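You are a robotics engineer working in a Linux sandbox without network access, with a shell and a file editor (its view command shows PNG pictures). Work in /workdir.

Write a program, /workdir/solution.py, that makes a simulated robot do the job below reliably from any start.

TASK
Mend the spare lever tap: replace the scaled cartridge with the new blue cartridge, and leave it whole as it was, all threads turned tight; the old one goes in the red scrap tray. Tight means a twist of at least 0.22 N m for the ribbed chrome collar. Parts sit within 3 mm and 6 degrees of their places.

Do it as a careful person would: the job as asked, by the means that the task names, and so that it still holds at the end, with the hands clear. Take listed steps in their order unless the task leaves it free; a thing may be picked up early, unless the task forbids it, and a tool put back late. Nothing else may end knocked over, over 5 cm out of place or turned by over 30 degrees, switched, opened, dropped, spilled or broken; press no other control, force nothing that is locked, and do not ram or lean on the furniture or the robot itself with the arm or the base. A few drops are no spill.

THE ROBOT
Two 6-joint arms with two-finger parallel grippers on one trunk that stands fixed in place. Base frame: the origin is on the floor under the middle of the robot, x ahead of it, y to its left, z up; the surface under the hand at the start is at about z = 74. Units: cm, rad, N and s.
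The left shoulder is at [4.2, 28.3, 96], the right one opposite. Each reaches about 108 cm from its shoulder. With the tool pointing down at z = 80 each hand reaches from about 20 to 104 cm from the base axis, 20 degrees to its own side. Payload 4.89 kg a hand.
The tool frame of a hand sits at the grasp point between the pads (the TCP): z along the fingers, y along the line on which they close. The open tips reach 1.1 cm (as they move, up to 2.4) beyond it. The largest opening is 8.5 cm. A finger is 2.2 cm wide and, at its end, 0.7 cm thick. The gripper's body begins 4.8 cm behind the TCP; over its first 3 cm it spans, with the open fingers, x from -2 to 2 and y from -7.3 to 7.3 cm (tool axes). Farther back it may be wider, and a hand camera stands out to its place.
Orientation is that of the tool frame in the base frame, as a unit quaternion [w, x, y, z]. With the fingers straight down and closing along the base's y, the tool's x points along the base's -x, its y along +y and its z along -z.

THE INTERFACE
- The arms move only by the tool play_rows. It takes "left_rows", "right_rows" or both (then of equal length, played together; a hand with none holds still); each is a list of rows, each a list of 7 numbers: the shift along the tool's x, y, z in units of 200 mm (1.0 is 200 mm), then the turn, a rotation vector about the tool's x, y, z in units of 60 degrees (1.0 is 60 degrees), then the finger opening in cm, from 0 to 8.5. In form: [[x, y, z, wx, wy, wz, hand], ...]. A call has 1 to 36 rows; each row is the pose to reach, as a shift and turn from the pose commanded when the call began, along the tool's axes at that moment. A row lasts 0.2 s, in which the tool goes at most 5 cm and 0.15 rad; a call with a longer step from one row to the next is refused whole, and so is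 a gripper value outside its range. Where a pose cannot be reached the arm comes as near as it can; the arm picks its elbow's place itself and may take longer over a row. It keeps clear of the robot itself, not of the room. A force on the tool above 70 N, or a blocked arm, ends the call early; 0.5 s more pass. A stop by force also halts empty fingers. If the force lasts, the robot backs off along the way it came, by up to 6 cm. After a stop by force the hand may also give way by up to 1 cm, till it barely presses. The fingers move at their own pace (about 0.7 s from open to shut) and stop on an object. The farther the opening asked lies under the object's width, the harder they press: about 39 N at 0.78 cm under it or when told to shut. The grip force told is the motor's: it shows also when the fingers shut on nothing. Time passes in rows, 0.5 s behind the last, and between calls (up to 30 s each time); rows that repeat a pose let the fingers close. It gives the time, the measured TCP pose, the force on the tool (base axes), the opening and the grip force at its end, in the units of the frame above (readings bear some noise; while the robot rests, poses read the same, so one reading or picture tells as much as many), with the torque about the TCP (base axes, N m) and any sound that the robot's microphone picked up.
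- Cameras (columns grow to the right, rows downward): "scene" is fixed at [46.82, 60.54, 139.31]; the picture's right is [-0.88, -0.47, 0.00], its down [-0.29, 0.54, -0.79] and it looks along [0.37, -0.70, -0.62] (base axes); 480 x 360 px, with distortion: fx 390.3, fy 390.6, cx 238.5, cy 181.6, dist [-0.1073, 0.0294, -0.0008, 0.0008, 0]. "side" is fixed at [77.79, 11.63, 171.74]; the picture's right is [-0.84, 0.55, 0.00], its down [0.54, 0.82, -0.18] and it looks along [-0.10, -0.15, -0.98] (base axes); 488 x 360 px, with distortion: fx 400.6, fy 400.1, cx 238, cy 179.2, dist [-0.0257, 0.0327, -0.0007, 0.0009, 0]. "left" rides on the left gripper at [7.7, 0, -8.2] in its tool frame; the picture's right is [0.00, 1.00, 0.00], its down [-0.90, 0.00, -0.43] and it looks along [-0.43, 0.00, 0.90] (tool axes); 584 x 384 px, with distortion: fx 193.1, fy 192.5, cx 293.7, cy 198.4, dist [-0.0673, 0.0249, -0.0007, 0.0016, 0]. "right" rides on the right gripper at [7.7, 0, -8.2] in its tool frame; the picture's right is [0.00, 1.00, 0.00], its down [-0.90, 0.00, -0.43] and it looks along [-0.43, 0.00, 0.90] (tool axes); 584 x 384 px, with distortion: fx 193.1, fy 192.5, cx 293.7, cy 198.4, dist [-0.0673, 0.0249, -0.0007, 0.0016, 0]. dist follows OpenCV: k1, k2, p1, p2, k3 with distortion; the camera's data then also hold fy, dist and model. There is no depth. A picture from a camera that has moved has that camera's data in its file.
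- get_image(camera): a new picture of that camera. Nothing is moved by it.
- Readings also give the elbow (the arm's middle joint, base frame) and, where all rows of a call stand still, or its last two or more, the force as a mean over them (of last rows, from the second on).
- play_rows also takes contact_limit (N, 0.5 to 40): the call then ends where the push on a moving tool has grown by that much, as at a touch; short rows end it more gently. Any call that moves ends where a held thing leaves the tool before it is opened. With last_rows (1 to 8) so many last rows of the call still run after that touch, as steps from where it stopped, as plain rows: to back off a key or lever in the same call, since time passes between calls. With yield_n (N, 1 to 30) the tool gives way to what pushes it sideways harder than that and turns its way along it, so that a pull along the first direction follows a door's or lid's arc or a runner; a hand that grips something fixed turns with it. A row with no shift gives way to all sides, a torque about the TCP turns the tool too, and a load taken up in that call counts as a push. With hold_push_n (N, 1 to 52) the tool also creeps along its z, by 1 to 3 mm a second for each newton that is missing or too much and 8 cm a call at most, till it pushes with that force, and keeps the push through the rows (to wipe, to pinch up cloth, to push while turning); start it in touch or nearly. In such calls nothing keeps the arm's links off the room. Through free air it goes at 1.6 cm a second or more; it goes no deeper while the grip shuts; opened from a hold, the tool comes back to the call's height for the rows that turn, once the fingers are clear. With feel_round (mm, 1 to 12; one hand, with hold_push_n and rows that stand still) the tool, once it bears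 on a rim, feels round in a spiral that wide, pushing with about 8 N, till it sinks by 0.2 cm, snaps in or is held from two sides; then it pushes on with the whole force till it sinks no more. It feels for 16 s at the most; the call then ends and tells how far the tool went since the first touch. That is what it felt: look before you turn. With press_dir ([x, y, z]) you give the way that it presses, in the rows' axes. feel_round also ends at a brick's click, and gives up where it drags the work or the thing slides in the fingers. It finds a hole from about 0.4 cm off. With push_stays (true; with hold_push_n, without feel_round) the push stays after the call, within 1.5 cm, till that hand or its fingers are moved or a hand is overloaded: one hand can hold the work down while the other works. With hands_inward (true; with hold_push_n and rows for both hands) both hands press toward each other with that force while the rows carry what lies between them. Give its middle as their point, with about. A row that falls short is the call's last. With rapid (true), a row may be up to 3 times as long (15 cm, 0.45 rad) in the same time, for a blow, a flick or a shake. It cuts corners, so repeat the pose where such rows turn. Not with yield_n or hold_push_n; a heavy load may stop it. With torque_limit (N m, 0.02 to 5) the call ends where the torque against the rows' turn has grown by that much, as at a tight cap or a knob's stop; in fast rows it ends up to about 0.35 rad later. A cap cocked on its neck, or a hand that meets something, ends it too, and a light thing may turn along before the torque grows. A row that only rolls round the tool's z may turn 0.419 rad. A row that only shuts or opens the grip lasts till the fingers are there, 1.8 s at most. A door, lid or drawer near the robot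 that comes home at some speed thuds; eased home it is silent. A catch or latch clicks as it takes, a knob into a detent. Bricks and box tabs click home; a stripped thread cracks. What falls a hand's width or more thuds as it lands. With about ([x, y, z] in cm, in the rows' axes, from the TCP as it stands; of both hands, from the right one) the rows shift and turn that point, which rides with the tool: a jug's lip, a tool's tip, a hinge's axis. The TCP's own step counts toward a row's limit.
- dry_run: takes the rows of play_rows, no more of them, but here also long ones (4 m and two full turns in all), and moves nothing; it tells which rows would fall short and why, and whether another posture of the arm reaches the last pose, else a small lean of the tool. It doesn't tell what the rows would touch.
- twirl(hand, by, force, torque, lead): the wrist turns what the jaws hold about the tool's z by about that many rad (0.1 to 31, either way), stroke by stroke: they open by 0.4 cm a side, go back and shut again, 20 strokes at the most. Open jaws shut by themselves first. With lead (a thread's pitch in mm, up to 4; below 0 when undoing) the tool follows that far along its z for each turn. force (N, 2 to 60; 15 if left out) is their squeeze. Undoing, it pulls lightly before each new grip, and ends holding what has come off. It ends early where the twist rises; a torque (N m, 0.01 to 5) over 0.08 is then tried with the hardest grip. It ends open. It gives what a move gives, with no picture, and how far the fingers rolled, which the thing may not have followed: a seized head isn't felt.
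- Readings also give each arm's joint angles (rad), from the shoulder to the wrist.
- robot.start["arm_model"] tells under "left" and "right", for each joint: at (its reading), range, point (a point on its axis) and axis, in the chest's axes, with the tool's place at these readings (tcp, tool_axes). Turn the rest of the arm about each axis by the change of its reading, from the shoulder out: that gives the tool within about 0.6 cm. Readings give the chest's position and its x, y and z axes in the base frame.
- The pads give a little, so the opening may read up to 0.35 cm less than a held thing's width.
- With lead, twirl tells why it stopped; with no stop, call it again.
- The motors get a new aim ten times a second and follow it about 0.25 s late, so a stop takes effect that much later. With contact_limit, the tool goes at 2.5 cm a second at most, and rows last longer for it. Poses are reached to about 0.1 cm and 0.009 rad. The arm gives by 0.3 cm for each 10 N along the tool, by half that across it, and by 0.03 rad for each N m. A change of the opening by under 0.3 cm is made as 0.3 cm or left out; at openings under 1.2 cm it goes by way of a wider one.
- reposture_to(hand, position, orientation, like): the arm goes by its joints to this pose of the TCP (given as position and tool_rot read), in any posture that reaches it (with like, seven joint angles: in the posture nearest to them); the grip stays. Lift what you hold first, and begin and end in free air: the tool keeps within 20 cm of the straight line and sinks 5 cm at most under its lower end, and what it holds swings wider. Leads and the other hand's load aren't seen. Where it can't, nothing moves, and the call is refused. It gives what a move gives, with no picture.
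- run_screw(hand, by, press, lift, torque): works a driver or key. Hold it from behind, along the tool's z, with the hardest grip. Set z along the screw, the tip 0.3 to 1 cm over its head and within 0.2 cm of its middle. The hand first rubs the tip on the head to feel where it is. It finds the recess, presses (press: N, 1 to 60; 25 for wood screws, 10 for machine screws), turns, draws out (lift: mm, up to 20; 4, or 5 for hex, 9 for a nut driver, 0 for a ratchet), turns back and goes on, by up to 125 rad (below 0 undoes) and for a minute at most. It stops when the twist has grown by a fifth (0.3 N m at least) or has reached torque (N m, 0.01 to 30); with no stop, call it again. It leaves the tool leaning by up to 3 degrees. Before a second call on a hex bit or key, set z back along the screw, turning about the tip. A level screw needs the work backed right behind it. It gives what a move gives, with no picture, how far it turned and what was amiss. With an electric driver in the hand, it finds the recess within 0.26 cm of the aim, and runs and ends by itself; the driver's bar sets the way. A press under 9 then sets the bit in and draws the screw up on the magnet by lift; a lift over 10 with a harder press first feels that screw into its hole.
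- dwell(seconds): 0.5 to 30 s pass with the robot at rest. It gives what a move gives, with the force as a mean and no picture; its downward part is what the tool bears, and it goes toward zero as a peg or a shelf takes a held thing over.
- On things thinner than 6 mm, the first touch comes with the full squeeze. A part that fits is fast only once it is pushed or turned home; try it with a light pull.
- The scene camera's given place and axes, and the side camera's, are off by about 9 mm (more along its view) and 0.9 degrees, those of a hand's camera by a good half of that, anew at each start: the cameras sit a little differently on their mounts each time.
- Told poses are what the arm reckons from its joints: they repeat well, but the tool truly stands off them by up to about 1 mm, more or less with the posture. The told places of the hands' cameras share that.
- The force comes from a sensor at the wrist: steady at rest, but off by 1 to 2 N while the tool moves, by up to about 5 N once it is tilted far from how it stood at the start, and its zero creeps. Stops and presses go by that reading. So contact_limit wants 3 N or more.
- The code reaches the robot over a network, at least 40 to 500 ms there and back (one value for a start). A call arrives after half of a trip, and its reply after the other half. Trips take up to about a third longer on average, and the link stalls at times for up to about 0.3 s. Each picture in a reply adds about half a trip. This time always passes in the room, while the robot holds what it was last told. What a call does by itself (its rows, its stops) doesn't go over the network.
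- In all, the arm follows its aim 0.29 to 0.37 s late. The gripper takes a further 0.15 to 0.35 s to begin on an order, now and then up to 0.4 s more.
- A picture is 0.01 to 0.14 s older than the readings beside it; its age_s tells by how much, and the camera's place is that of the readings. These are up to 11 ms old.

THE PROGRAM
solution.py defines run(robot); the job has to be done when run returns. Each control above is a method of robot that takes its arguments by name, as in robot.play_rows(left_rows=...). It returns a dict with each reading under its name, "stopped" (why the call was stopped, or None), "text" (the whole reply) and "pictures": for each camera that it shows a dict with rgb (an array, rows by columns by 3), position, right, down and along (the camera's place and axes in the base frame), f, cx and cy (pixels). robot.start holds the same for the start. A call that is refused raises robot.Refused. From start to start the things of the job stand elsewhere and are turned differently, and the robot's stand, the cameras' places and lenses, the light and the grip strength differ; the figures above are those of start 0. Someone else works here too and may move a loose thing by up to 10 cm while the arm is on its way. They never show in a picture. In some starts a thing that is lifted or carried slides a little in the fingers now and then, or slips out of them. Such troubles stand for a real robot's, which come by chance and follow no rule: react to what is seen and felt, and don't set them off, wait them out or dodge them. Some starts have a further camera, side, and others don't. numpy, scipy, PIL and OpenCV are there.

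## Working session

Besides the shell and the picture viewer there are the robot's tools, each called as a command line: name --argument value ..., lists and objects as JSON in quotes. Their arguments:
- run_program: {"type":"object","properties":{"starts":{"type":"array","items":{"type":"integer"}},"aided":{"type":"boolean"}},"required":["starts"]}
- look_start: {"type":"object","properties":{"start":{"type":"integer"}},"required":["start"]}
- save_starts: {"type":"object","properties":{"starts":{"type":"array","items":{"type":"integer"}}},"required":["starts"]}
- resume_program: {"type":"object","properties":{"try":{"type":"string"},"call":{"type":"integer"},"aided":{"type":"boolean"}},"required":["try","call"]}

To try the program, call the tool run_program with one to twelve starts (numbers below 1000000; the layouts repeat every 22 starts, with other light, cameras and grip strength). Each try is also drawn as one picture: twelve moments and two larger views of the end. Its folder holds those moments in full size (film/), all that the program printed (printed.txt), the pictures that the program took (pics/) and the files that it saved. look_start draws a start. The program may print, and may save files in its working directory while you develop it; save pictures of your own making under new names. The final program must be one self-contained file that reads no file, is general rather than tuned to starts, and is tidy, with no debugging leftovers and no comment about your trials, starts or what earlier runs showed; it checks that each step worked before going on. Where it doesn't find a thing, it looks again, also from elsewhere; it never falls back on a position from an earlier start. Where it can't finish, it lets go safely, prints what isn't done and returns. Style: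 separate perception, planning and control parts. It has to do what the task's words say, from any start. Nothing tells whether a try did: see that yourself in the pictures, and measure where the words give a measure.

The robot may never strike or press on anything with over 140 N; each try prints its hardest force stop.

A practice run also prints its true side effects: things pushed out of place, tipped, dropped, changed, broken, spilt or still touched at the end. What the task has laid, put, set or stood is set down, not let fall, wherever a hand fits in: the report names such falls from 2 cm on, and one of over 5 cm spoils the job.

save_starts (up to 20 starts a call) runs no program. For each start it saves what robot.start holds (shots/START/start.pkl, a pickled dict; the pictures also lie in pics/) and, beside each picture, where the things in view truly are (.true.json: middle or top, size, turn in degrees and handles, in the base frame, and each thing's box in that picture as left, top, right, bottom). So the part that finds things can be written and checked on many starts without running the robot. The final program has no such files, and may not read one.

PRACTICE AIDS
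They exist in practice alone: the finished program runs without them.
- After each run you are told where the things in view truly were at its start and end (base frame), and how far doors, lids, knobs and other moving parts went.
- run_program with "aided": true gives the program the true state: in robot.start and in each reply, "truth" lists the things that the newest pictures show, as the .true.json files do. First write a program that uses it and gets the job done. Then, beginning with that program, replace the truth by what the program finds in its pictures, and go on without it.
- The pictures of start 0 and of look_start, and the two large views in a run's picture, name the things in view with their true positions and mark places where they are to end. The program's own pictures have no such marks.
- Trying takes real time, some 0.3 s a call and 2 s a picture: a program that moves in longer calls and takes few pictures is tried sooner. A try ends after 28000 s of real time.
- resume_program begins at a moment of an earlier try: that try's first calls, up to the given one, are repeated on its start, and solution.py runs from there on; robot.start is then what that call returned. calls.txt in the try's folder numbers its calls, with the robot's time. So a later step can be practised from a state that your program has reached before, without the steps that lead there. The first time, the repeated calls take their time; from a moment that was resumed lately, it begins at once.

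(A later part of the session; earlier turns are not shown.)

```bash
cd /workdir && ls && wc -l src/*.py && cat mk.sh && cat src/a_head.py src/a_parts.py
```

```text
__pycache__
devlib.py
dims.py
ex1.py
ex2.py
ex3.py
ex4.py
ex5.py
ex6.py
ex7.py
ex8.py
ex9.py
gold.py
gold18.pkl
gold19.pkl
hyp.pkl
lib.py
mk.sh
mkp.sh
mont.py
o0.txt
o1.txt
old
pics
pk.py
runs
shots
shp.py
solution.py
src
start0
t1.py
t2.py
t3.py
t4.py
t5.py
t6.py
t7.py
t8.py
tfind.py
v
   116 src/a_head.py
   142 src/a_parts.py
   206 src/b_bench.py
   266 src/b_find.py
   249 src/b_shape.py
   101 src/b_view.py
   422 src/c_plan.py
   358 src/d_control.py
    62 src/debug.py
   458 src/e_job.py
   162 src/exdrop.py
    13 src/exw.py
   191 src/proto.py
  2746 total
#!/bin/bash
# mk.sh [debug]
cd /workdir/src; python - "$@" <<'P'
import sys
parts=['a_head','a_parts','b_view','b_bench','b_shape','b_find','c_plan','d_control','e_job']+sys.argv[1:]
open('../solution.py','w').write('\n\n\n'.join(open(p+'.py').read().strip('\n') for p in parts)+'\n')
P
cd ..; python -m py_compile solution.py && wc -l solution.py; python -m pyflakes solution.py 2>/dev/null
"""Replace the cartridge of the spare lever tap.

Units are cm, rad, N and N m. Poses are 4 x 4 matrices. The frames of the tap and
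of its parts have z up the tap's axis, x toward the spout and y toward the blue dot.
"""
import itertools
from collections import namedtuple

import cv2
import numpy as np
from scipy import ndimage
from scipy.optimize import least_squares
from scipy.sparse import csr_matrix
from scipy.sparse.csgraph import dijkstra
from scipy.spatial.transform import Rotation

rad = np.radians
UP = np.array([0.0, 0.0, 1.0])


class Trouble(Exception):
    """A step did not work."""


class Dropped(Trouble):
    """A part has left the jaws."""


# ============================================================================
# Geometry
# ============================================================================

def pose(position=(0, 0, 0), rotvec=(0, 0, 0)):
    T = np.eye(4)
    T[:3, :3] = Rotation.from_rotvec(rotvec).as_matrix()
    T[:3, 3] = position
    return T


def shift(x=0.0, y=0.0, z=0.0):
    T = np.eye(4)
    T[:3, 3] = x, y, z
    return T


def turn(x=0.0, y=0.0, z=0.0):
    return pose(rotvec=(x, y, z))


def raised(T, height):
    return shift(z=height) @ T


def placed(T, position):
    T = T.copy()
    T[:3, 3] = position
    return T


def inverse(T):
    return np.linalg.inv(T)


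def apply(T, points):
    return np.asarray(points, float) @ T[:3, :3].T + T[:3, 3]


def unit(v):
    return v / np.linalg.norm(v, axis=-1, keepdims=True)


def wrap(angle):
    return (angle + np.pi) % (2 * np.pi) - np.pi


def rotvec_of(T):
    return Rotation.from_matrix(T[:3, :3]).as_rotvec()


def tilt_of(T):
    """Angle between a frame's z and the vertical."""
    return float(np.arccos(np.clip(T[2, 2], -1, 1)))


def lean_of(axis):
    """Rotation vector that takes the vertical to `axis` by the shortest way."""
    normal = np.cross(UP, axis)
    size = np.linalg.norm(normal)
    return normal / size * np.arctan2(size, axis[2]) if size > 1e-9 else np.array([np.pi * (axis[2] < 0), 0, 0])


def yaw_of(T):
    """Heading of a frame's x once the frame is stood upright."""
    x = Rotation.from_rotvec(-lean_of(T[:3, 2])).apply(T[:3, 0])
    return float(np.arctan2(x[1], x[0]))


def gap(A, B):
    """Distance and angle between two poses."""
    D = inverse(A) @ B
    return float(np.linalg.norm(D[:3, 3])), float(np.linalg.norm(rotvec_of(D)))


FLIP = turn(x=np.pi)


def tool_pose(position, yaw, lean=(0, 0, 0)):
    """Fingers down with the hand's camera toward `yaw`, then leaned by a rotation vector."""
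    return pose(position, lean) @ turn(z=yaw) @ FLIP


def finger_reach(opening):
    """How far the finger tips stand beyond the TCP."""
    return 1.1 + np.sqrt(5.715 ** 2 - (opening / 2 - 0.55) ** 2) - np.sqrt(5.715 ** 2 - 3.7 ** 2)


# ============================================================================
# The things of the job
# ============================================================================

LEVER, COLLAR, OLD, NEW = "lever", "collar", "old cartridge", "new cartridge"

TABLE_Z = 74.0
BOARD_Z = TABLE_Z + 1.1
BOARD_HALF = (13.45, 30.95)
TRAY_HALF, TRAY_RIM, TRAY_FLOOR = (5.0, 6.0), 2.2, 0.4
RING = 2.4, 0.0, 1.1

# The leaflet's stand, with room for its play, in the frame of the board's middle.
LEAFLET_FOOT = pose((-15.5, 0, -1.1), (0, rad(-25), 0))
LEAFLET = (-1.5, -25.0, 0.0), (0.0, 25.0, 30.5)

# In the tap's frame, whose origin is on the board's face.
PLATE = (-5.0, -6.5, 0.0), (7.7, 6.5, 1.45)
SPOUT = (0.0, -1.2, 3.6), (11.0, 1.2, 6.5)
BODY = [(2.35, 0.0, 7.55), (2.1, 7.55, 8.5)]
BORE_TOP = 8.5
PLATE_DOTS = np.array([(0, -4.49, 1.48), (0, 4.49, 1.48)])
DOT_RADIUS = 0.85
SEAT = {OLD: 6.3, NEW: 6.3, COLLAR: 7.6, LEVER: 11.05}
SHORT_OF_SEAT = {OLD: 2.0, NEW: 2.0, COLLAR: 1.1, LEVER: 0.7}
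THREAD_PITCH, THREAD_TURNS = 0.15, 3.0

# In the parts' own frames, whose origins are in the middle of their undersides.
CARTRIDGE = [(1.75, 0.0, 3.43), (1.3, 3.43, 4.6), (0.55, 4.6, 6.42)]
SECTIONS = {OLD: CARTRIDGE, NEW: CARTRIDGE, COLLAR: [(2.47, 0.0, 2.85)], LEVER: [(2.08, 0.0, 2.9)]}
WIDTH = {OLD: 3.5, NEW: 3.5, COLLAR: 4.94, LEVER: 4.15}
HANDLE = (0.0, -0.88, 2.1), (8.8, 0.88, 3.1)
NECK_DOTS = np.array([(0, -0.84, 4.61), (0, 0.84, 4.61)])
MIDDLE = {OLD: (0, 0, 1.9), NEW: (0, 0, 1.9), COLLAR: (0, 0, 1.45), LEVER: (0, 0, 1.55)}

# The ways in which each part can lie on a flat face, the upright one first.
ON_SIDE = pose((0, 0, 1.75), (0, np.pi / 2, 0))
RESTS = {
    OLD: [np.eye(4), ON_SIDE], NEW: [np.eye(4), ON_SIDE],
    COLLAR: [np.eye(4), raised(ON_SIDE, 0.72), pose((0, 0, 2.85), (np.pi, 0, 0))],
    LEVER: [np.eye(4), *(pose((0, 0, 2.05), (0, rad(7), 0)) @ turn(x=side * np.pi / 2) for side in (-1, 1)),
            pose((0, 0, 3.1), (np.pi, 0, 0))]}

# Tints against the white table top: the logarithms of red over green and of blue over green.
BOARD_TINT, PLATE_TINT, TRAY_TINT = (-0.163, 0.015), (-0.08, 0.137), (0.7, 0.04)


class Solid:
    """A box, or the cylinder inside it, that takes up room."""

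    def __init__(self, T, low, high, is_round=False):
        self.pose, self.frame = T, inverse(T)
        self.middle = (np.array(low, float) + high) / 2
        self.half = (np.array(high, float) - low) / 2
        self.is_round = is_round

    def distance(self, points):
        p = np.abs(apply(self.frame, points) - self.middle)
        if self.is_round:
            q = np.stack([np.hypot(p[..., 0], p[..., 1]) - self.half[0], p[..., 2] - self.half[2]], -1)
        else:
            q = p - self.half
        return np.linalg.norm(np.maximum(q, 0), axis=-1) + np.minimum(q.max(-1), 0)

    def corners(self, margin=0.0):
        angles = np.linspace(0, 2 * np.pi, 16, endpoint=False)
        around = np.column_stack([np.cos(angles), np.sin(angles)])
        around = around if self.is_round else around / np.abs(around).max(1, keepdims=True)
        points = np.array([(x, y, z) for x, y in around for z in (-1, 1)])
        return apply(self.pose, self.middle + points * (self.half + margin))


def drum(T, radius, low, high):
    return Solid(T, (-radius, -radius, low), (radius, radius, high), True)


def part_solids(name, T):
    return [drum(T, *section) for section in SECTIONS[name]] + [Solid(T, *HANDLE)] * (name == LEVER)


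def within(T, points, low, high):
    """Whether points lie over a rectangle in a frame's x-y plane."""
    local = apply(inverse(T), points)[..., :2]
    return np.all((local > low[:2]) & (local < high[:2]), -1)


class Bench:
    """What is known of the bench: the poses of the board, the tap, the tray, the ring and the parts."""

    def __init__(self):
        self.board = self.tap = self.tray = self.ring = None
        self.parts = {}

    def seat(self, name):
        return self.tap @ shift(z=SEAT[name])

    def move_tap(self, tap):
        """Note a new pose of the tap, which the parts on it follow."""
        for name in filter(self.is_on_tap, list(self.parts)):
            self.parts[name] = tap @ inverse(self.tap) @ self.parts[name]
        self.tap = tap

    def is_on_tap(self, name):
        """Whether a part sits straight on the tap, at its seat or a little short of it."""
        if name not in self.parts:
            return False
        off = inverse(self.seat(name)) @ self.parts[name]
        return np.hypot(*off[:2, 3]) < 0.5 and -0.6 < off[2, 3] < SHORT_OF_SEAT[name] and tilt_of(off) < 0.15

    def solids(self, without=(), only=None):
        groups = {"floor": [Solid(shift(z=TABLE_Z), (-200, -200, -50), (200, 200, 0))]}
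        if self.board is not None:
            groups["floor"].append(Solid(self.board, (*np.negative(BOARD_HALF), -2), (*BOARD_HALF, 0)))
            groups["leaflet"] = [Solid(self.board @ LEAFLET_FOOT, *LEAFLET)]
        if self.tap is not None:
            groups["plate"] = [Solid(self.tap, *PLATE)]
            groups["tap"] = [Solid(self.tap, *SPOUT), *(drum(self.tap, *section) for section in BODY)]
        if self.tray is not None:
            x, y = TRAY_HALF
            groups["floor"].append(Solid(self.tray, (-x, -y, 0), (x, y, TRAY_FLOOR)))
            groups["tray"] = [Solid(self.tray @ turn(z=quarter * np.pi / 2), (a - 0.3, -b, 0), (a, b, TRAY_RIM))
                              for quarter, (a, b) in enumerate(((x, y), (y, x)) * 2)]
        if self.ring is not None:
            groups["ring"] = [drum(self.ring, *RING)]
        groups.update({name: part_solids(name, T) for name, T in self.parts.items()})
        return [solid for name in only or groups if name not in without for solid in groups[name]]

    def on_board(self, points, margin=0.0):
        half = np.subtract(BOARD_HALF, margin)
        return within(self.board, points, -half, half)

    def in_tray(self, points, margin=0.0):
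        half = np.subtract(TRAY_HALF, margin)
        return within(self.tray, points, -half, half)

    def floor(self, points):
        """Height of the table, the board, the tray's floor or the tap's plate under the points."""
        height = np.where(self.on_board(points), BOARD_Z, TABLE_Z)
        height = np.where(self.in_tray(points), self.tray[2, 3] + TRAY_FLOOR, height)
        return np.where(within(self.tap, points, *PLATE), self.tap[2, 3] + PLATE[1][2], height)
```

```bash
cd /workdir && cat src/e_job.py src/debug.py
```

```text
# ============================================================================
# The job
# ============================================================================

class Job:
    """The steps of the repair. Each one starts from what is known of the bench, so it can be tried again."""

    TIGHT = 0.33

    def __init__(self, robot):
        self.robot, self.bench = robot, Bench()
        self.hands = [Hand(Arm(robot, side), self.bench) for side in ("left", "right")]
        self.hand = self.arm = self.planner = None

    def run(self):
        steps = [("find the tap, the tray and the new cartridge", self.survey),
                 ("take the lever off", self.remove_lever),
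                 ("unscrew the collar", self.remove_collar),
                 ("put the old cartridge in the scrap tray", self.scrap_old),
                 ("fit the new cartridge", self.fit_new),
                 ("screw the collar on tight", self.fit_collar),
                 ("fit the lever", self.fit_lever),
                 ("check the result", self.inspect)]
        for number, (task, step) in enumerate(steps):
            if not self.attempt(task, step):
                print("Not done:", "; ".join(task for task, _ in steps[number:]))
                break
        else:
            print("Done: the new cartridge is fitted, the tap is whole and the old cartridge is in the tray.")
        self.attempt("take the hands away", self.withdraw, search=False)

    def attempt(self, task, step, search=True):
        """Run a step till it works, finding lost parts again between the tries."""
        for _ in range(7):
            try:
                for name in list(self.hand.lost) if search and self.hand else ():
                    if self.hand.load:
                        self.hand.park()
                    self.hand.locate(name)
                step()
                return True
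            except Dropped as trouble:
                print(f"{task}: {trouble}")
                if self.hand.load:
                    name, held = self.hand.load
                    self.hand.load = None
                    self.hand.lose(name, (self.arm.pose @ held)[:3, 3])
            except (Trouble, self.robot.Refused) as trouble:
                print(f"{task}: {trouble}")
        return False

    # ---- Finding the things ------------------------------------------------

    def choose_hand(self, target):
        """Give the job to the hand whose shoulder is nearer, and move the other one aside."""
        self.hand, idle = sorted(self.hands, key=lambda hand: np.linalg.norm(hand.arm.kin.shoulder - target))
        self.arm, self.planner = self.hand.arm, self.hand.planner
        self.move_aside(idle)

    def move_aside(self, hand):
        outward = np.sign(hand.arm.kin.shoulder[1])
        if hand.arm.position[2] < 108:
            hand.go(placed(hand.arm.aim, (*hand.arm.position[:2], 108)) if self.bench.tap is None
                    else hand.arm.kin.rolled((58, outward * 12, 112), 0))
        hand.go(tool_pose((45, outward * 45, 112), np.pi))

    def overview(self):
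        """Find the board and the tray from above; returns the picture."""
        bench = self.bench
        pictures = self.robot.start["pictures"].values()
        guesses = [find_board(View(picture, white=table_tint(View(picture)))) for picture in pictures]
        places = [board[:3, 3] for board in guesses if board is not None]
        target = np.median(places, 0) if places else np.array([78, -1, BOARD_Z])
        for dx, dy in ((0, 0), (0, 0), (-8, 0), (0, 16), (0, -16), (6, 0)):
            self.choose_hand(target)
            y = np.clip(target[1], -20, 20) + dy
            self.hand.go(self.arm.kin.rolled((58 + dx, y, 112), 0, rad(20)))
            view = self.hand.look()
            board = find_board(view)
            tray = None if board is None else find_tray(view, board, 26)
            if tray is None:
                continue
            target = board[:3, 3]
            spans = [np.linalg.norm(hand.arm.kin.shoulder - target) for hand in (self.hand, *self.hands)]
            if spans[0] < min(spans) + 1.5:
                bench.board = board @ turn(z=np.pi * (apply(inverse(board), tray[:3, 3])[1] > 0))
                bench.tray = tray
                return view
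        raise Trouble("the board with the tray is not in sight")

    def circle_tap(self):
        """Pictures of the tap from above and from several sides."""
        kin, axis, views = self.arm.kin, self.bench.tap[:3, 3], []
        ahead = apply(turn(z=kin.heading(axis)), (1, 0, 0))
        facing = np.pi * (self.bench.tap[0, 0] > 0) - yaw_of(self.bench.tap)
        for roll, tilt, back, height in ((0, 0, 3, 22), (0, 0, 2, 18), (0, 20, 0, 18.5), (50, 0, 1, 18),
                                         (-50, 0, 1, 18), (140, 0, 1, 18)):
            tool = kin.rolled(axis - back * ahead + height * UP, 0, rad(tilt))
            tool = tool @ turn(z=rad(roll) + wrap(yaw_of(tool @ FLIP) + facing))
            if kin.spare([tool]) > Planner.SPARE:
                self.hand.go(tool)
                views.append(self.hand.look())
        return views

    def survey(self):
        """Find everything, and on the way the true place of the hand's camera."""
        bench = self.bench
        views = [self.overview()]
        hand = self.hand
        bench.tap = bench.board @ shift(2)
        bench.parts = {name: bench.seat(name) for name in (LEVER, COLLAR, OLD)}
        for _ in range(3):
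            views += self.circle_tap()
            for reach in (14, 5):
                hand.mount, bench.board, _, _ = calibrate(views, hand.mount, bench.board, None, reach)
            tap = find_tap(views, bench.board)
            if tap is None:
                continue
            for reach in (3, 2):
                hand.mount, bench.board, tap, misses = calibrate(views, hand.mount, bench.board, tap, reach)
            bench.move_tap(tap)
            if len(misses) >= 12 and np.median(np.abs(misses)) < 0.5:
                break
        else:
            raise Trouble("the tap's plate is not clearly in sight")
        bench.board = bench.board @ turn(z=np.pi * (bench.board[:3, 0] @ tap[:3, 0] < 0))
        bench.ring = find_ring(views[1], bench.board)
        self.watch_tray(views[1])
        lever, share = fit_seated(LEVER, views[1:4], bench, bench.seat(LEVER))
        if share < SURE:
            raise Trouble("the lever is not on the tap")
        self.lever_turn = yaw_of(inverse(bench.tap) @ lever)
        bench.parts[LEVER] = bench.seat(LEVER) @ turn(z=self.lever_turn)
        new, share = find_loose(NEW, views[:4], bench, bench.board[:3, 3], 34)
        if share > SURE:
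            bench.parts[NEW] = new
        else:
            hand.lose(NEW, apply(bench.board, (0, 20, 0)))

    def watch_tray(self, view):
        """Bring the tray's pose up to date, and return how far it has moved."""
        bench, before = self.bench, self.bench.tray
        tray = find_tray(view, before, 14)
        if tray is None:
            trays = (find_tray(view, before, 30) for view in self.hand.look_at(before[:3, 3], 24, 3))
            tray = next((tray for tray in trays if tray is not None), None)
        if tray is None:
            raise Trouble("the tray is not in sight")
        bench.tray = tray
        return gap(before, tray)[0]

    # ---- Work at the tap ---------------------------------------------------

    def grip_on_tap(self, name, tool):
        """Grip a part on the tap, following the tap if it has shifted."""
        hand, before = self.hand, self.bench.tap
        hand.line_up(tool)
        hand.watch_tap(hand.look())
        hand.grip(name, self.bench.tap @ inverse(before) @ tool, WIDTH[name])

    def watch_seated(self, name):
        """Measure a part on the tap from above; returns its height over its seat and its turn."""
        hand, bench = self.hand, self.bench
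        view = hand.look()
        T, share = fit_seated(name, [view], bench, bench.parts[name])
        if share < SURE:
            hand.lose(name, bench.tap[:3, 3])
            raise Trouble(f"the {name} is not on the tap")
        bench.parts[name] = T
        seen_with = bench.tap
        hand.watch_tap(view)
        bench.parts[name] = seen_with @ inverse(bench.tap) @ bench.parts[name]
        off = inverse(bench.seat(name)) @ bench.parts[name]
        return off[2, 3], yaw_of(off)

    def hold_over_tap(self, name):
        """Fetch a part and line it up, level, over the tap's axis; returns its height there over the board."""
        hand, arm = self.hand, self.arm
        if hand.load and not hand.load[0] == name:
            hand.park()
        if not hand.load:
            hand.fetch(name)
        for tries in range(5):
            tool, cost = self.planner.over_tap(name, hand.load[1], HOVER[name], arm.aim, tries == 0, self.lever_turn)
            if not np.isfinite(cost):
                hand.park()
                raise Trouble(f"the {name} is held in a way that does not reach the tap")
            distance, angle = gap(arm.pose, tool)
            if tries and distance < 0.3 and angle < 0.05:
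                arm.glide([tool], exact=True)
                return
            hand.go(tool)
            hand.watch_tap(hand.watch_load())
        raise Trouble(f"the {name} keeps shifting in the jaws")

    def held_over_seat(self, name):
        """Height of the held part over its seat."""
        return apply(inverse(self.bench.seat(name)), (self.arm.pose @ self.hand.load[1])[:3, 3])[2]

    def leave_on_tap(self, name):
        """Note that the held part now sits on the tap's axis."""
        T = inverse(self.bench.tap) @ self.arm.pose @ self.hand.load[1]
        self.bench.parts[name] = self.bench.tap @ pose(T[2, 3] * UP, yaw_of(T) * UP)
        self.hand.load = None

    def missed(self, name):
        self.arm.relax()
        self.hand.rise(HOVER[name] - SEAT[name] - self.held_over_seat(name))
        return Trouble(f"the {name} did not go on straight")

    def push_home(self, name, force):
        """Press on a part's top with the shut fingers; returns its height over its seat under that push."""
        hand, arm = self.hand, self.arm
        top = apply(self.bench.seat(name), (0, 0, SECTIONS[name][-1][2] + 0.15 * (name == LEVER) + finger_reach(0)))
        tool = placed(self.planner.on_tap_grasp(name), top)
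        hand.go(raised(tool, 2.0), exact=True)
        arm.fingers(0)
        arm.tare()
        touched = arm.touch(raised(tool, -0.5), 4)
        if touched:
            arm.press(force, 10)
        height = arm.position[2] - top[2]
        arm.relax()
        hand.rise(2.0 - height)
        if not touched:
            hand.lose(name, top)
            raise Trouble(f"the {name} is not on the tap")
        return height

    def tug(self):
        """Pull lightly at what the jaws hold; returns whether it stays."""
        arm, before = self.arm, self.arm.aim
        stays = arm.touch(raised(before, 0.7), 4, 0.07)
        if stays:
            arm.line(before)
        return stays

    # ---- Taking the tap apart ----------------------------------------------

    def remove_lever(self):
        hand, arm = self.hand, self.arm
        if self.bench.is_on_tap(LEVER):
            self.grip_on_tap(LEVER, self.planner.on_tap_grasp(LEVER))
            hand.take(LEVER)
            arm.line(raised(arm.aim, 3.0), step=1.5)
            if arm.force[2] < -10:
                arm.line(raised(arm.aim, -3.0), step=0.2)
                self.leave_on_tap(LEVER)
                hand.let_go(LEVER)
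                raise Trouble("the lever did not come off its stem")
            hand.watch_load()
        hand.stow(LEVER)

    def remove_collar(self):
        hand, arm = self.hand, self.arm
        if self.bench.is_on_tap(COLLAR):
            self.grip_on_tap(COLLAR, self.planner.on_tap_grasp(COLLAR, 2.7))
            rise = (inverse(self.bench.seat(COLLAR)) @ self.bench.parts[COLLAR])[2, 3]
            left = 2 * np.pi * (THREAD_TURNS + 0.07 - max(rise, 0) / THREAD_PITCH)
            for _ in range(16):
                if left < 0.3 and not self.tug():
                    break
                roll = arm.kin.solve(arm.aim)["roll"][0]
                angle = min(max(left, 0.7), 5.4)
                if roll - angle < -2.8:
                    arm.fingers(6.2)
                    arm.roll(min(angle, 2.7) - roll, step=0.41)
                    arm.fingers(0)
                gain = angle / (2 * np.pi) * THREAD_PITCH
                arm.roll(-angle, gain, step=0.41, torque_limit=0.9)
                self.bench.parts[COLLAR] = raised(self.bench.parts[COLLAR], gain)
                left -= angle
            else:
                hand.let_go(COLLAR)
                raise Trouble("the collar did not come free")
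            self.bench.parts[COLLAR] = arm.pose @ inverse(top_grasp(COLLAR, GRIP_HEIGHT[COLLAR]).tool)
            hand.take(COLLAR)
            hand.lift()
        hand.stow(COLLAR)

    def scrap_old(self):
        hand, arm, bench = self.hand, self.arm, self.bench
        if bench.is_on_tap(OLD):
            self.grip_on_tap(OLD, self.planner.old_grasp())
            hand.take(OLD)
            arm.line(raised(arm.aim, SEAT[OLD] - self.held_over_seat(OLD) - 2.7), step=0.45)
            hand.watch_load()
        elif not hand.load:
            hand.fetch(OLD)
        for tries in range(4):
            view = hand.look()
            hide_solids(view, part_solids(OLD, arm.pose @ hand.load[1]))
            if self.watch_tray(view) < 1 and tries:
                break
            tool, cost = self.planner.in_tray(hand.load[1], arm.aim)
            if not np.isfinite(cost):
                hand.park()
                raise Trouble("the old cartridge is held in a way that does not reach the tray")
            hand.go(raised(tool, 3.0))
        hand.set_down(tool)
        if not bench.in_tray(apply(bench.parts[OLD], MIDDLE[OLD]), 1.2):
            raise Trouble("the old cartridge is not in the tray")

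    # ---- Putting the tap together ------------------------------------------

    def start_new(self):
        """Stand the new cartridge in the mouth of the bore, as deep as the finger tips allow."""
        hand, arm = self.hand, self.arm
        self.hold_over_tap(NEW)
        tips = apply(arm.aim, [(x, 0, finger_reach(arm.width)) for x in (-1.1, 1.1)])[:, 2].min()
        way = min(tips - self.bench.tap[2, 3] - BORE_TOP - 0.25, HOVER[NEW] - BORE_TOP + 1.3)
        deepest = raised(arm.aim, -way)
        arm.tare()
        arm.touch(deepest, 4, 0.2)
        if self.held_over_seat(NEW) > BORE_TOP - SEAT[NEW] - 0.3:
            raise self.missed(NEW)
        arm.touch(deepest, 18, 0.15)
        self.leave_on_tap(NEW)
        hand.let_go(NEW)

    def fit_new(self):
        hand, arm, bench = self.hand, self.arm, self.bench
        if not bench.is_on_tap(NEW):
            self.start_new()
        is_home = False
        for _ in range(5):
            hand.line_up(self.planner.on_tap_grasp(NEW, 0, TOP_GRIP_HEIGHT))
            height, twist = self.watch_seated(NEW)
            if is_home and abs(twist) < rad(2.5):
                if self.push_home(NEW, 35) < 0.15:
                    return
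            self.grip_on_tap(NEW, self.planner.on_tap_grasp(NEW, -twist / 2, TOP_GRIP_HEIGHT + max(-height, 0)))
            start = arm.position[2]
            if abs(twist) > 0.005:
                arm.roll(twist, step=0.1, torque_limit=0.5)
            arm.press(24, 12)
            height += arm.position[2] - start
            is_home = height < 0.5
            bench.parts[NEW] = bench.seat(NEW) @ shift(z=0 if is_home else height)
            arm.relax()
            hand.let_go(NEW)
        raise Trouble("the new cartridge does not go home")

    def start_collar(self):
        """Set the collar on its thread and give it the first part of a turn."""
        hand, arm = self.hand, self.arm
        self.hold_over_tap(COLLAR)
        arm.tare()
        arm.touch(raised(arm.aim, -self.held_over_seat(COLLAR)), 4, 0.3)
        arm.press(5, 5)
        if self.held_over_seat(COLLAR) > SHORT_OF_SEAT[COLLAR] - 0.1:
            raise self.missed(COLLAR)
        arm.swing(self.bench.tap[:3, 3], 1.0, torque_limit=0.25)
        self.leave_on_tap(COLLAR)
        hand.let_go(COLLAR)

    def is_tight(self):
        """Twist the gripped collar in very small steps till it takes the wanted torque."""
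        arm = self.arm
        for _ in range(12):
            arm.roll(0.006)
            if arm.torque[2] > self.TIGHT:
                break
        tight = arm.torque[2] > self.TIGHT
        arm.relax()
        return tight

    def fit_collar(self):
        hand, arm, bench = self.hand, self.arm, self.bench
        if not bench.is_on_tap(COLLAR):
            self.start_collar()
        rise = (inverse(bench.seat(COLLAR)) @ bench.parts[COLLAR])[2, 3]
        height = GRIP_HEIGHT[COLLAR] + np.clip(rise, 0, THREAD_TURNS * THREAD_PITCH) - rise
        self.grip_on_tap(COLLAR, self.planner.on_tap_grasp(COLLAR, -2.5, height))
        for _ in range(3):
            if not arm.roll(5.0, -5.0 / (2 * np.pi) * THREAD_PITCH, step=0.41, torque_limit=0.2):
                break
            arm.fingers(6.2)
            arm.roll(-5.0, step=0.41)
            arm.fingers(0)
        for _ in range(2):
            arm.twirl(12, force=30, lead=10 * THREAD_PITCH, torque=0.4)
            arm.tare()
            arm.fingers(0)
            tight = self.is_tight() and self.tug()
            if tight:
                break
        bench.parts[COLLAR] = bench.seat(COLLAR)
        hand.let_go(COLLAR)
        hand.line_up(self.planner.on_tap_grasp(COLLAR))
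        height, _ = self.watch_seated(COLLAR)
        if not tight or height > 0.25:
            self.remove_collar()
            raise Trouble("the collar did not run down tight")

    def start_lever(self):
        """Slide the lever onto the stem."""
        hand, arm = self.hand, self.arm
        self.hold_over_tap(LEVER)
        arm.tare()
        arm.touch(raised(arm.aim, -self.held_over_seat(LEVER)), 4, 0.2)
        arm.press(12, 8)
        if self.held_over_seat(LEVER) > SHORT_OF_SEAT[LEVER] - 0.1:
            raise self.missed(LEVER)
        arm.relax()
        self.leave_on_tap(LEVER)
        hand.let_go(LEVER)

    def fit_lever(self):
        hand, arm, bench = self.hand, self.arm, self.bench
        if not bench.is_on_tap(LEVER):
            self.start_lever()
        for force in (46, 52, 52):
            self.push_home(LEVER, force)
            bench.parts[LEVER] = placed(bench.parts[LEVER], bench.seat(LEVER)[:3, 3])
            hand.line_up(self.planner.on_tap_grasp(LEVER))
            _, twist = self.watch_seated(LEVER)
            self.grip_on_tap(LEVER, self.planner.on_tap_grasp(LEVER))
            if abs(twist - self.lever_turn) > rad(2.5):
                arm.roll(twist - self.lever_turn, step=0.01, torque_limit=0.4)
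            before = arm.aim
            is_fast = self.tug()
            arm.line(before, step=0.2)
            hand.let_go(LEVER)
            if is_fast:
                return
        raise Trouble("the lever does not snap on")

    # ---- The end -----------------------------------------------------------

    def inspect(self):
        """Look at the lever on the tap and at the old cartridge in the tray once more."""
        hand, bench = self.hand, self.bench
        if hand.load or not bench.in_tray(apply(bench.parts[OLD], MIDDLE[OLD]), 1.2):
            self.scrap_old()
        hand.line_up(self.planner.on_tap_grasp(LEVER))
        height, twist = self.watch_seated(LEVER)
        if abs(height) > 0.3 or abs(twist - self.lever_turn) > rad(5):
            self.fit_lever()
            raise Trouble("the lever did not sit as it had")
        for view in hand.look_at(apply(bench.parts[OLD], MIDDLE[OLD]), 14, 1):
            self.watch_tray(view)
            hand.watch(OLD)
        if not bench.in_tray(apply(bench.parts[OLD], MIDDLE[OLD]), 1.2):
            raise Trouble("the old cartridge is not in the tray")

    def withdraw(self):
        """Set down whatever is still held, and take the hand away from the bench."""
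        if self.hand is not None:
            if self.hand.load:
                self.hand.park()
            elif self.planner.room([self.arm.aim], self.arm.width)[0] < 0.3:
                self.hand.back_out(min(self.arm.width + 1.5, 8.5))
            self.move_aside(self.hand)


def run(robot):
    Job(robot).run()
import pickle, time, traceback
np.set_printoptions(suppress=True,precision=2,linewidth=160)
class D: n=0; truth={}; calls=0; job=None; t=0
NM={LEVER:'chrome tap lever',COLLAR:'ribbed chrome collar',NEW:'new blue cartridge',OLD:'scaled cartridge'}
CEN={LEVER:(3.35,0,1.55),COLLAR:(0,0,1.4),NEW:(0,0,3.05),OLD:(0,0,3.05)}
_log=open('log.txt','w')
def log(*a): print('[%d %.0fs]'%(D.calls,D.t),*a,file=_log,flush=True)
def ps(T): return 'None' if T is None else '%s y%.1f t%.1f'%(T[:3,3],np.degrees(yaw_of(T)),np.degrees(tilt_of(T)))
def err(name,T):
    t=D.truth.get(NM[name])
    if t is None or T is None: return ''
    return 'ERR %s tilt %s yaw %s'%(apply(T,CEN[name])-t['centre'],t['tilt'],t['yaw']-90)
def fmt(x):
    if isinstance(x,np.ndarray): return ps(x) if x.shape==(4,4) else str(x)
    if isinstance(x,float): return '%.3f'%x
    if isinstance(x,tuple): return '('+', '.join(map(fmt,x))+')'
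    return str(x) if isinstance(x,(str,int,bool,np.bool_,type(None))) else '.'
def trace(owner,fn,args=(),state=False,part=None):
    f=getattr(owner,fn) if not isinstance(owner,dict) else owner[fn]
    def g(*a,**k):
        t=time.process_time(); r=f(*a,**k); x=''
        if state: arm=D.job.arm; x='| at %s w%.2f F%s Tz%.2f'%(arm.position,arm.width,arm.force,arm.torque[2])
        if part is not None: x+=err(a[0],r[0] if isinstance(r,tuple) else r)
        log(fn,*[fmt(a[i]) for i in args if i<len(a)],'->',fmt(r),x,'%.1fs'%(time.process_time()-t) if time.process_time()-t>1 else ''); return r
    if isinstance(owner,dict): owner[fn]=g
    else: setattr(owner,fn,g)
for fn in ('find_loose','follow_part','find_held','fit_seated','find_on_tap'): trace(globals(),fn,(0,),part=True)
for fn in ('find_tap','follow_tap','find_tray','find_ring'): trace(globals(),fn)
for fn in ('turn_over','parking','fitting_grasp','is_parked','old_grasp'): trace(Planner,fn,(1,))
for fn in ('touch','press','twirl','swing'): trace(Arm,fn,(1,2) if fn!='touch' else (2,),True)
for fn in ('grip','take'): trace(Hand,fn,(1,),True)
for fn in ('tug','is_tight','push_home','watch_seated','held_over_seat'): trace(Job,fn,(1,),True)
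_look=Hand.look
def look(self):
    import copy
    pic=self.arm.picture(); keep=self.arm.picture; self.arm.picture=lambda:pic
    v=_look(self); del self.arm.picture; D.n+=1
    pickle.dump(dict(pic=dict(pic),pose=self.arm.pose,w=self.arm.width,truth=dict(D.truth),side=self.arm.side,mount=self.mount,white=self.white,bench=dict(copy.deepcopy(vars(self.bench))),load=self.load),open('%03d.pkl'%D.n,'wb'))
    log('look',D.n); return v
Hand.look=look
_att=Job.attempt
def attempt(self,task,step,**k):
    def st():
        log('=====',task)
        try: step()
        except Exception as e: log('!!!!!',type(e).__name__,e,[f.name for f in traceback.extract_tb(e.__traceback__) if f.name not in('g','st')],self.arm and self.arm.position); raise
    return _att(self,task,st,**k)
Job.attempt=attempt
def run(robot):
    class W:
        def __getattr__(s,k):
            f=getattr(robot,k)
            if k in('start','Refused'): return f
            def g(**kw):
                r=f(**kw); D.calls+=1; D.t=r.get('time',D.t) or D.t
                for t in r.get('truth',[]): D.truth[t['name']]=t
                for l in r['text'].split('\n'):
                    if l.startswith('heard'): log('   ',l)
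                if r.get('stopped') and 'force on the tool changed' not in r['stopped']: log('    stopped:',r['stopped'][:90])
                return r
            return g
    D.job=Job(W()); D.job.run(); print('calls',D.calls,'time',D.t,'cpu %.0f'%time.process_time())
```

```bash
cd /workdir && cat src/d_control.py
```

```text
# ============================================================================
# Control
# ============================================================================

class Arm:
    """Moves one arm to absolute poses and keeps its latest readings."""

    GIVE = np.array([0.015, 0.015, 0.03])

    def __init__(self, robot, side):
        self.robot = robot
        self.side = side
        self.kin = Kinematics(robot.start, side)
        self.zero = np.zeros(3)
        self.zero_torque = np.zeros(3)
        self.read({**robot.start, "stopped": None})
        self.aim = self.pose.copy()
        self.opening = min(8.5, self.width)

    def read(self, reply):
        w, x, y, z = reply[self.side + "_tool_rot"]
        self.pose = pose(reply[self.side + "_position"], Rotation.from_quat([x, y, z, w]).as_rotvec())
        self.width = reply[self.side + "_width"]
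        self.raw_force = np.array(reply[self.side + "_ft_force"])
        self.raw_torque = np.array(reply[self.side + "_wrist_torque"])
        self.stopped = reply["stopped"]
        if self.stopped and "left the tool" in self.stopped:
            self.aim = self.pose.copy()
            raise Dropped("the part slipped out of the jaws")

    @property
    def position(self):
        return self.pose[:3, 3].copy()

    @property
    def force(self):
        return self.raw_force - self.zero

    @property
    def torque(self):
        return self.raw_torque - self.zero_torque

    def settle(self, seconds=0.6):
        self.read(self.robot.dwell(seconds=seconds))

    def tare(self):
        """Take the wrist sensor's zero; the hand must touch nothing."""
        self.settle(1.0)
        self.zero, self.zero_torque = self.raw_force.copy(), self.raw_torque.copy()

    def resync(self):
        """Work out the commanded pose from the reached one and the load on the tool."""
        load = self.pose[:3, :3].T @ self.force
        self.aim = self.pose @ shift(*(-self.GIVE * load * (np.linalg.norm(load) > 2.5)))

    def play(self, poses, **options):
        """Go through the poses, one a row; returns False where the call was stopped."""
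        for first in range(0, len(poses), 36):
            chunk = poses[first:first + 36]
            rows = []
            for T in chunk:
                D = inverse(self.aim) @ T
                rows.append([*map(float, D[:3, 3] / 20), *map(float, rotvec_of(D) / rad(60)), float(self.opening)])
            self.read(self.robot.play_rows(**{self.side + "_rows": rows}, **options))
            self.aim = chunk[-1].copy()
            if self.stopped or "hold_push_n" in options:
                self.resync()
                return not self.stopped
        return True

    def line(self, goal, step=2.0, angle=0.13, rest=1, **options):
        return self.play(self.kin.between(self.aim, goal, step, angle) + [goal] * rest, **options)

    def glide(self, way, exact=False):
        """Follow closely spaced poses through free air, and make sure of the arrival."""
        poses, goal = [self.aim], way[-1]
        for T, following in zip(way, way[1:] + [None]):
            if following is None or np.any(np.array(gap(poses[-1], following)) > (2.1, 0.14)):
                poses += self.kin.between(poses[-1], T, 3.0, 0.14)
        arrived = self.play(poses[1:] + [goal])
        for _ in range(3):
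            distance, angle = gap(self.pose, goal)
            if not arrived or distance > 1.5 or angle > 0.1:
                self.aim = self.pose.copy()
                raise Trouble(f"the {self.side} hand did not get to {goal[:3, 3].round(1)}")
            if distance < (0.06 if exact else 0.2) and angle < (0.008 if exact else 0.015):
                return
            self.aim = self.pose.copy()
            arrived = self.line(goal)

    def roll(self, angle, rise=0.0, step=0.35, **options):
        """Turn about the tool's z (positive is clockwise from above) while rising."""
        count = int(np.ceil(abs(angle) / step))
        poses = [self.aim @ pose((0, 0, -rise * k / count), (0, 0, angle * k / count)) for k in range(1, count + 1)]
        return self.play(poses + poses[-1:], **options)

    def swing(self, point, angle, **options):
        """Turn clockwise about the vertical through a point."""
        angles = np.linspace(0, angle, 1 + int(np.ceil(abs(angle) / 0.1 + 1e-6)))[1:]
        poses = [pose(point, (0, 0, -a)) @ shift(*-point) @ self.aim for a in angles]
        return self.play(poses + poses[-1:], **options)

    def touch(self, goal, limit=5.0, step=0.25):
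        """Move toward the goal until something is met; returns True if it was."""
        return not self.line(goal, step=step, rest=0, contact_limit=limit)

    def press(self, force, rows=8, **options):
        """Push straight down with the given force."""
        down = [float(v) for v in -self.aim[2, :3]]
        self.play([self.aim] * rows, hold_push_n=force, press_dir=down, **options)

    def relax(self):
        """Take the push off what the hand has pressed."""
        self.line(self.pose)

    def fingers(self, opening):
        if abs(opening - self.opening) < 0.15:
            return
        self.opening = opening
        self.play([self.aim] * 2)
        for _ in range(3):
            before = self.width
            if abs(before - opening) < 0.2:
                break
            self.settle(0.5)
            if abs(self.width - before) < 0.05:
                break

    def twirl(self, angle, **options):
        self.read(self.robot.twirl(hand=self.side, by=angle, **options))
        self.aim = self.pose.copy()
        self.opening = min(8.5, self.width)

    def picture(self):
        return self.robot.get_image(camera=self.side)["pictures"][self.side]




class Hand:
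    """One arm with its camera and its planner: it looks for the parts, takes them and sets them down."""

    def __init__(self, arm, bench):
        self.arm, self.bench = arm, bench
        self.planner = Planner(arm.kin, bench)
        self.mount, self.white = np.eye(4), None
        self.load = None
        self.lost = {}

    def go(self, goal, exact=False):
        way = self.planner.way(self.arm.aim, goal, self.arm.width, self.load)
        if way is None:
            raise Trouble(f"there is no clear way to {goal[:3, 3].round(1)}")
        self.arm.glide(way, exact)
        self.feel_load()

    def rise(self, height):
        self.arm.glide([raised(self.arm.aim, height)])

    def look(self):
        picture = self.arm.picture()
        if self.white is None:
            self.white = table_tint(View(picture))
        view = View(picture, self.mount, self.white)
        view.hide_hand(self.arm.pose, self.arm.width)
        return view

    def look_at(self, target, distance, count):
        """Pictures of a point from several sides."""
        views = []
        for tool in self.planner.vantages(target, distance, count, self.load):
            try:
                self.go(tool)
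            except Dropped:
                raise
            except Trouble:
                continue
            if not self.load:
                self.arm.fingers(8.5)
            views.append(self.look())
        return views

    def lose(self, name, near):
        self.bench.parts.pop(name, None)
        self.lost[name] = near

    def locate(self, name):
        """Search for a lost part: on the tap, about where it was last, then all over the bench."""
        bench, near = self.bench, self.lost[name]
        T = None
        if np.linalg.norm(near[:2] - bench.tap[:2, 3]) < 5:
            T = find_on_tap(name, self.look_at(apply(bench.tap, (0, 0, 11)), 9, 3), bench)
        others = [(0, 16), (0, -16), (14, 0), (6, 32), (6, -32), (-10, 0)]
        for target in [near * (1, 1, 0) + BOARD_Z * UP] + [apply(bench.board, (x, y, 0)) for x, y in others]:
            if T is None:
                T = self.search(name, self.look_at(target, 22, 3), target, 24)
        if T is None:
            raise Trouble(f"the {name} is nowhere to be seen")
        bench.parts[name] = T
        del self.lost[name]

    def search(self, name, views, target, reach):
        """Search pictures for a part, and make sure of it from close by; returns its pose or None."""
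        T, share = find_loose(name, views, self.bench, target, reach) if views else (None, 0)
        if share < 0.3:
            return None
        place = apply(T, MIDDLE[name])
        self.bench.parts[name] = T
        try:
            close = self.look_at(place, 10, 3)
        finally:
            del self.bench.parts[name]
        T, share = find_loose(name, close or views, self.bench, place, 6)
        return T if share > SURE else None

    def watch_tap(self, view):
        """Bring the tap's pose up to date from a picture; if it has gone from there, find it again."""
        hide_solids(view, self.bench.solids(("floor", "plate")))
        if self.load:
            hide_solids(view, part_solids(self.load[0], self.arm.pose @ self.load[1]))
        tap = follow_tap(view, self.bench.tap)
        if tap is None:
            tap = find_tap(self.look_at(self.bench.tap[:3, 3], 24, 4), self.bench.board)
            if tap is not None:
                self.bench.move_tap(tap)
            raise Trouble("the tap was not where it had been")
        self.bench.move_tap(tap)

    def watch(self, name):
        """Bring a part's pose up to date from a new picture, and return how it has moved."""
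        view, before = self.look(), self.bench.parts[name]
        T, share = follow_part(name, view, self.bench)
        if share < SURE:
            self.lose(name, before[:3, 3])
            raise Trouble(f"the {name} was not where it had been")
        self.bench.parts[name] = T
        if name != LEVER:
            T = T @ turn(z=-rotvec_of(inverse(before) @ T)[2])
        return T @ inverse(before)

    def feel_load(self):
        if self.load and self.arm.width < self.grip_width - 0.4 * min(self.grip_width, 3):
            raise Dropped("the jaws have closed on nothing")

    def watch_load(self):
        """Bring the held part's place in the jaws up to date from a new picture, which is returned."""
        self.feel_load()
        (name, held), view = self.load, self.look()
        T, share = find_held(name, view, self.arm.pose, self.arm.pose @ held, self.bench.solids(("floor", "leaflet")))
        if share > 0.35:
            self.load = name, inverse(self.arm.pose) @ T
        return view

    def line_up(self, tool):
        """Bring the jaws to the start of their way in to a grasp, and open them for a clear view."""
        self.go(tool @ shift(z=-Planner.APPROACH))
        if self.planner.room([self.arm.aim], 7.2)[0] > 0.5:
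            self.arm.fingers(7.2)

    def grip(self, name, tool, width):
        """Go in along the fingers and shut them on a part; if it is not there as thought, it counts as lost."""
        arm, opening = self.arm, self.planner.opening(tool, name, width)
        arm.fingers(opening)
        arm.glide([tool @ shift(z=-Planner.APPROACH)], exact=True)
        arm.tare()
        if arm.touch(tool, 6, 0.5) and gap(arm.pose, tool)[0] > 0.35:
            problem = "the fingers met something on their way in"
        else:
            arm.fingers(0)
            if abs(arm.width - width) < 0.45:
                return
            problem = f"the jaws shut to {arm.width:.1f} cm instead of {width:.1f} cm"
        self.planner.failed.append(tool)
        self.back_out(opening)
        self.lose(name, self.bench.parts[name][:3, 3])
        raise Trouble(problem)

    def take(self, name):
        """Note that the gripped part moves with the hand from now on."""
        self.load = name, inverse(self.arm.pose) @ self.bench.parts.pop(name)
        self.grip_width = self.arm.width

    def pick(self, name, tool, width):
        self.line_up(tool)
        tool = self.watch(name) @ tool
        if self.planner.room([tool], opening_for(width, True), None, (name,))[0] < -0.1 or self.arm.kin.spare([tool]) < 0:
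            raise Trouble(f"the {name} has shifted")
        self.grip(name, tool, width)
        self.take(name)
        self.lift()

    def lift(self):
        """Raise the held part clear of what it stood on or in."""
        arm, (name, held) = self.arm, self.load
        if arm.touch(raised(arm.aim, self.planner.lift(arm.aim, arm.width, self.load)), 14, 0.4):
            self.planner.failed.append(arm.pose)
            self.let_go(name)
            self.lose(name, (arm.pose @ held)[:3, 3])
            raise Trouble(f"the {name} did not come up")
        self.watch_load()

    def back_out(self, opening):
        self.arm.fingers(opening)
        self.arm.line(self.arm.aim @ shift(z=-Planner.APPROACH), step=1.0)

    def let_go(self, name):
        """Open the jaws about a part and draw them back."""
        self.load = None
        self.back_out(self.planner.opening(self.arm.aim, name, self.arm.width))

    def set_down(self, tool, rests_at=None):
        """Lower the held part till it bears, let go of it and see where it stays."""
        arm = self.arm
        self.go(raised(tool, 1.2))
        name, held = self.load
        arm.tare()
        if not arm.touch(raised(tool, -0.7), 3.5, 0.2):
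            self.rise(2)
            raise Trouble(f"the {name} met no floor")
        self.bench.parts[name] = arm.pose @ held if rests_at is None else rests_at
        self.let_go(name)
        self.watch(name)

    def turn_over(self, name):
        """Make one move toward standing a fallen or badly placed part on a free spot."""
        move = self.planner.turn_over(name)
        if move is None:
            self.lose(name, self.bench.parts[name][:3, 3])
            raise Trouble(f"the {name} lies where it cannot be gripped")
        take_at, width, leave_at, rests_at = move
        self.pick(name, take_at, width)
        self.set_down(leave_at, rests_at)

    def park(self):
        name, held = self.load
        tool = self.planner.parking(name, held, self.arm.aim)
        if tool is None or abs(self.grip_width - WIDTH[name]) > 1:
            tool = self.planner.right_below(self.arm.aim, name, held)
        self.set_down(tool)

    def stow(self, name):
        """See to it that a part that is off the tap stands upright on the board."""
        if self.load:
            self.park()
        for _ in range(4):
            if self.planner.is_parked(name):
                return
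            self.turn_over(name)
        raise Trouble(f"the {name} would not stand")

    def fetch(self, name):
        """End up holding a loose part in a grasp that suits its place."""
        for _ in range(4):
            tool = self.planner.fitting_grasp(name)
            if tool is not None:
                return self.pick(name, tool, WIDTH[name])
            self.turn_over(name)
        raise Trouble(f"the {name} cannot be taken the right way round")
```

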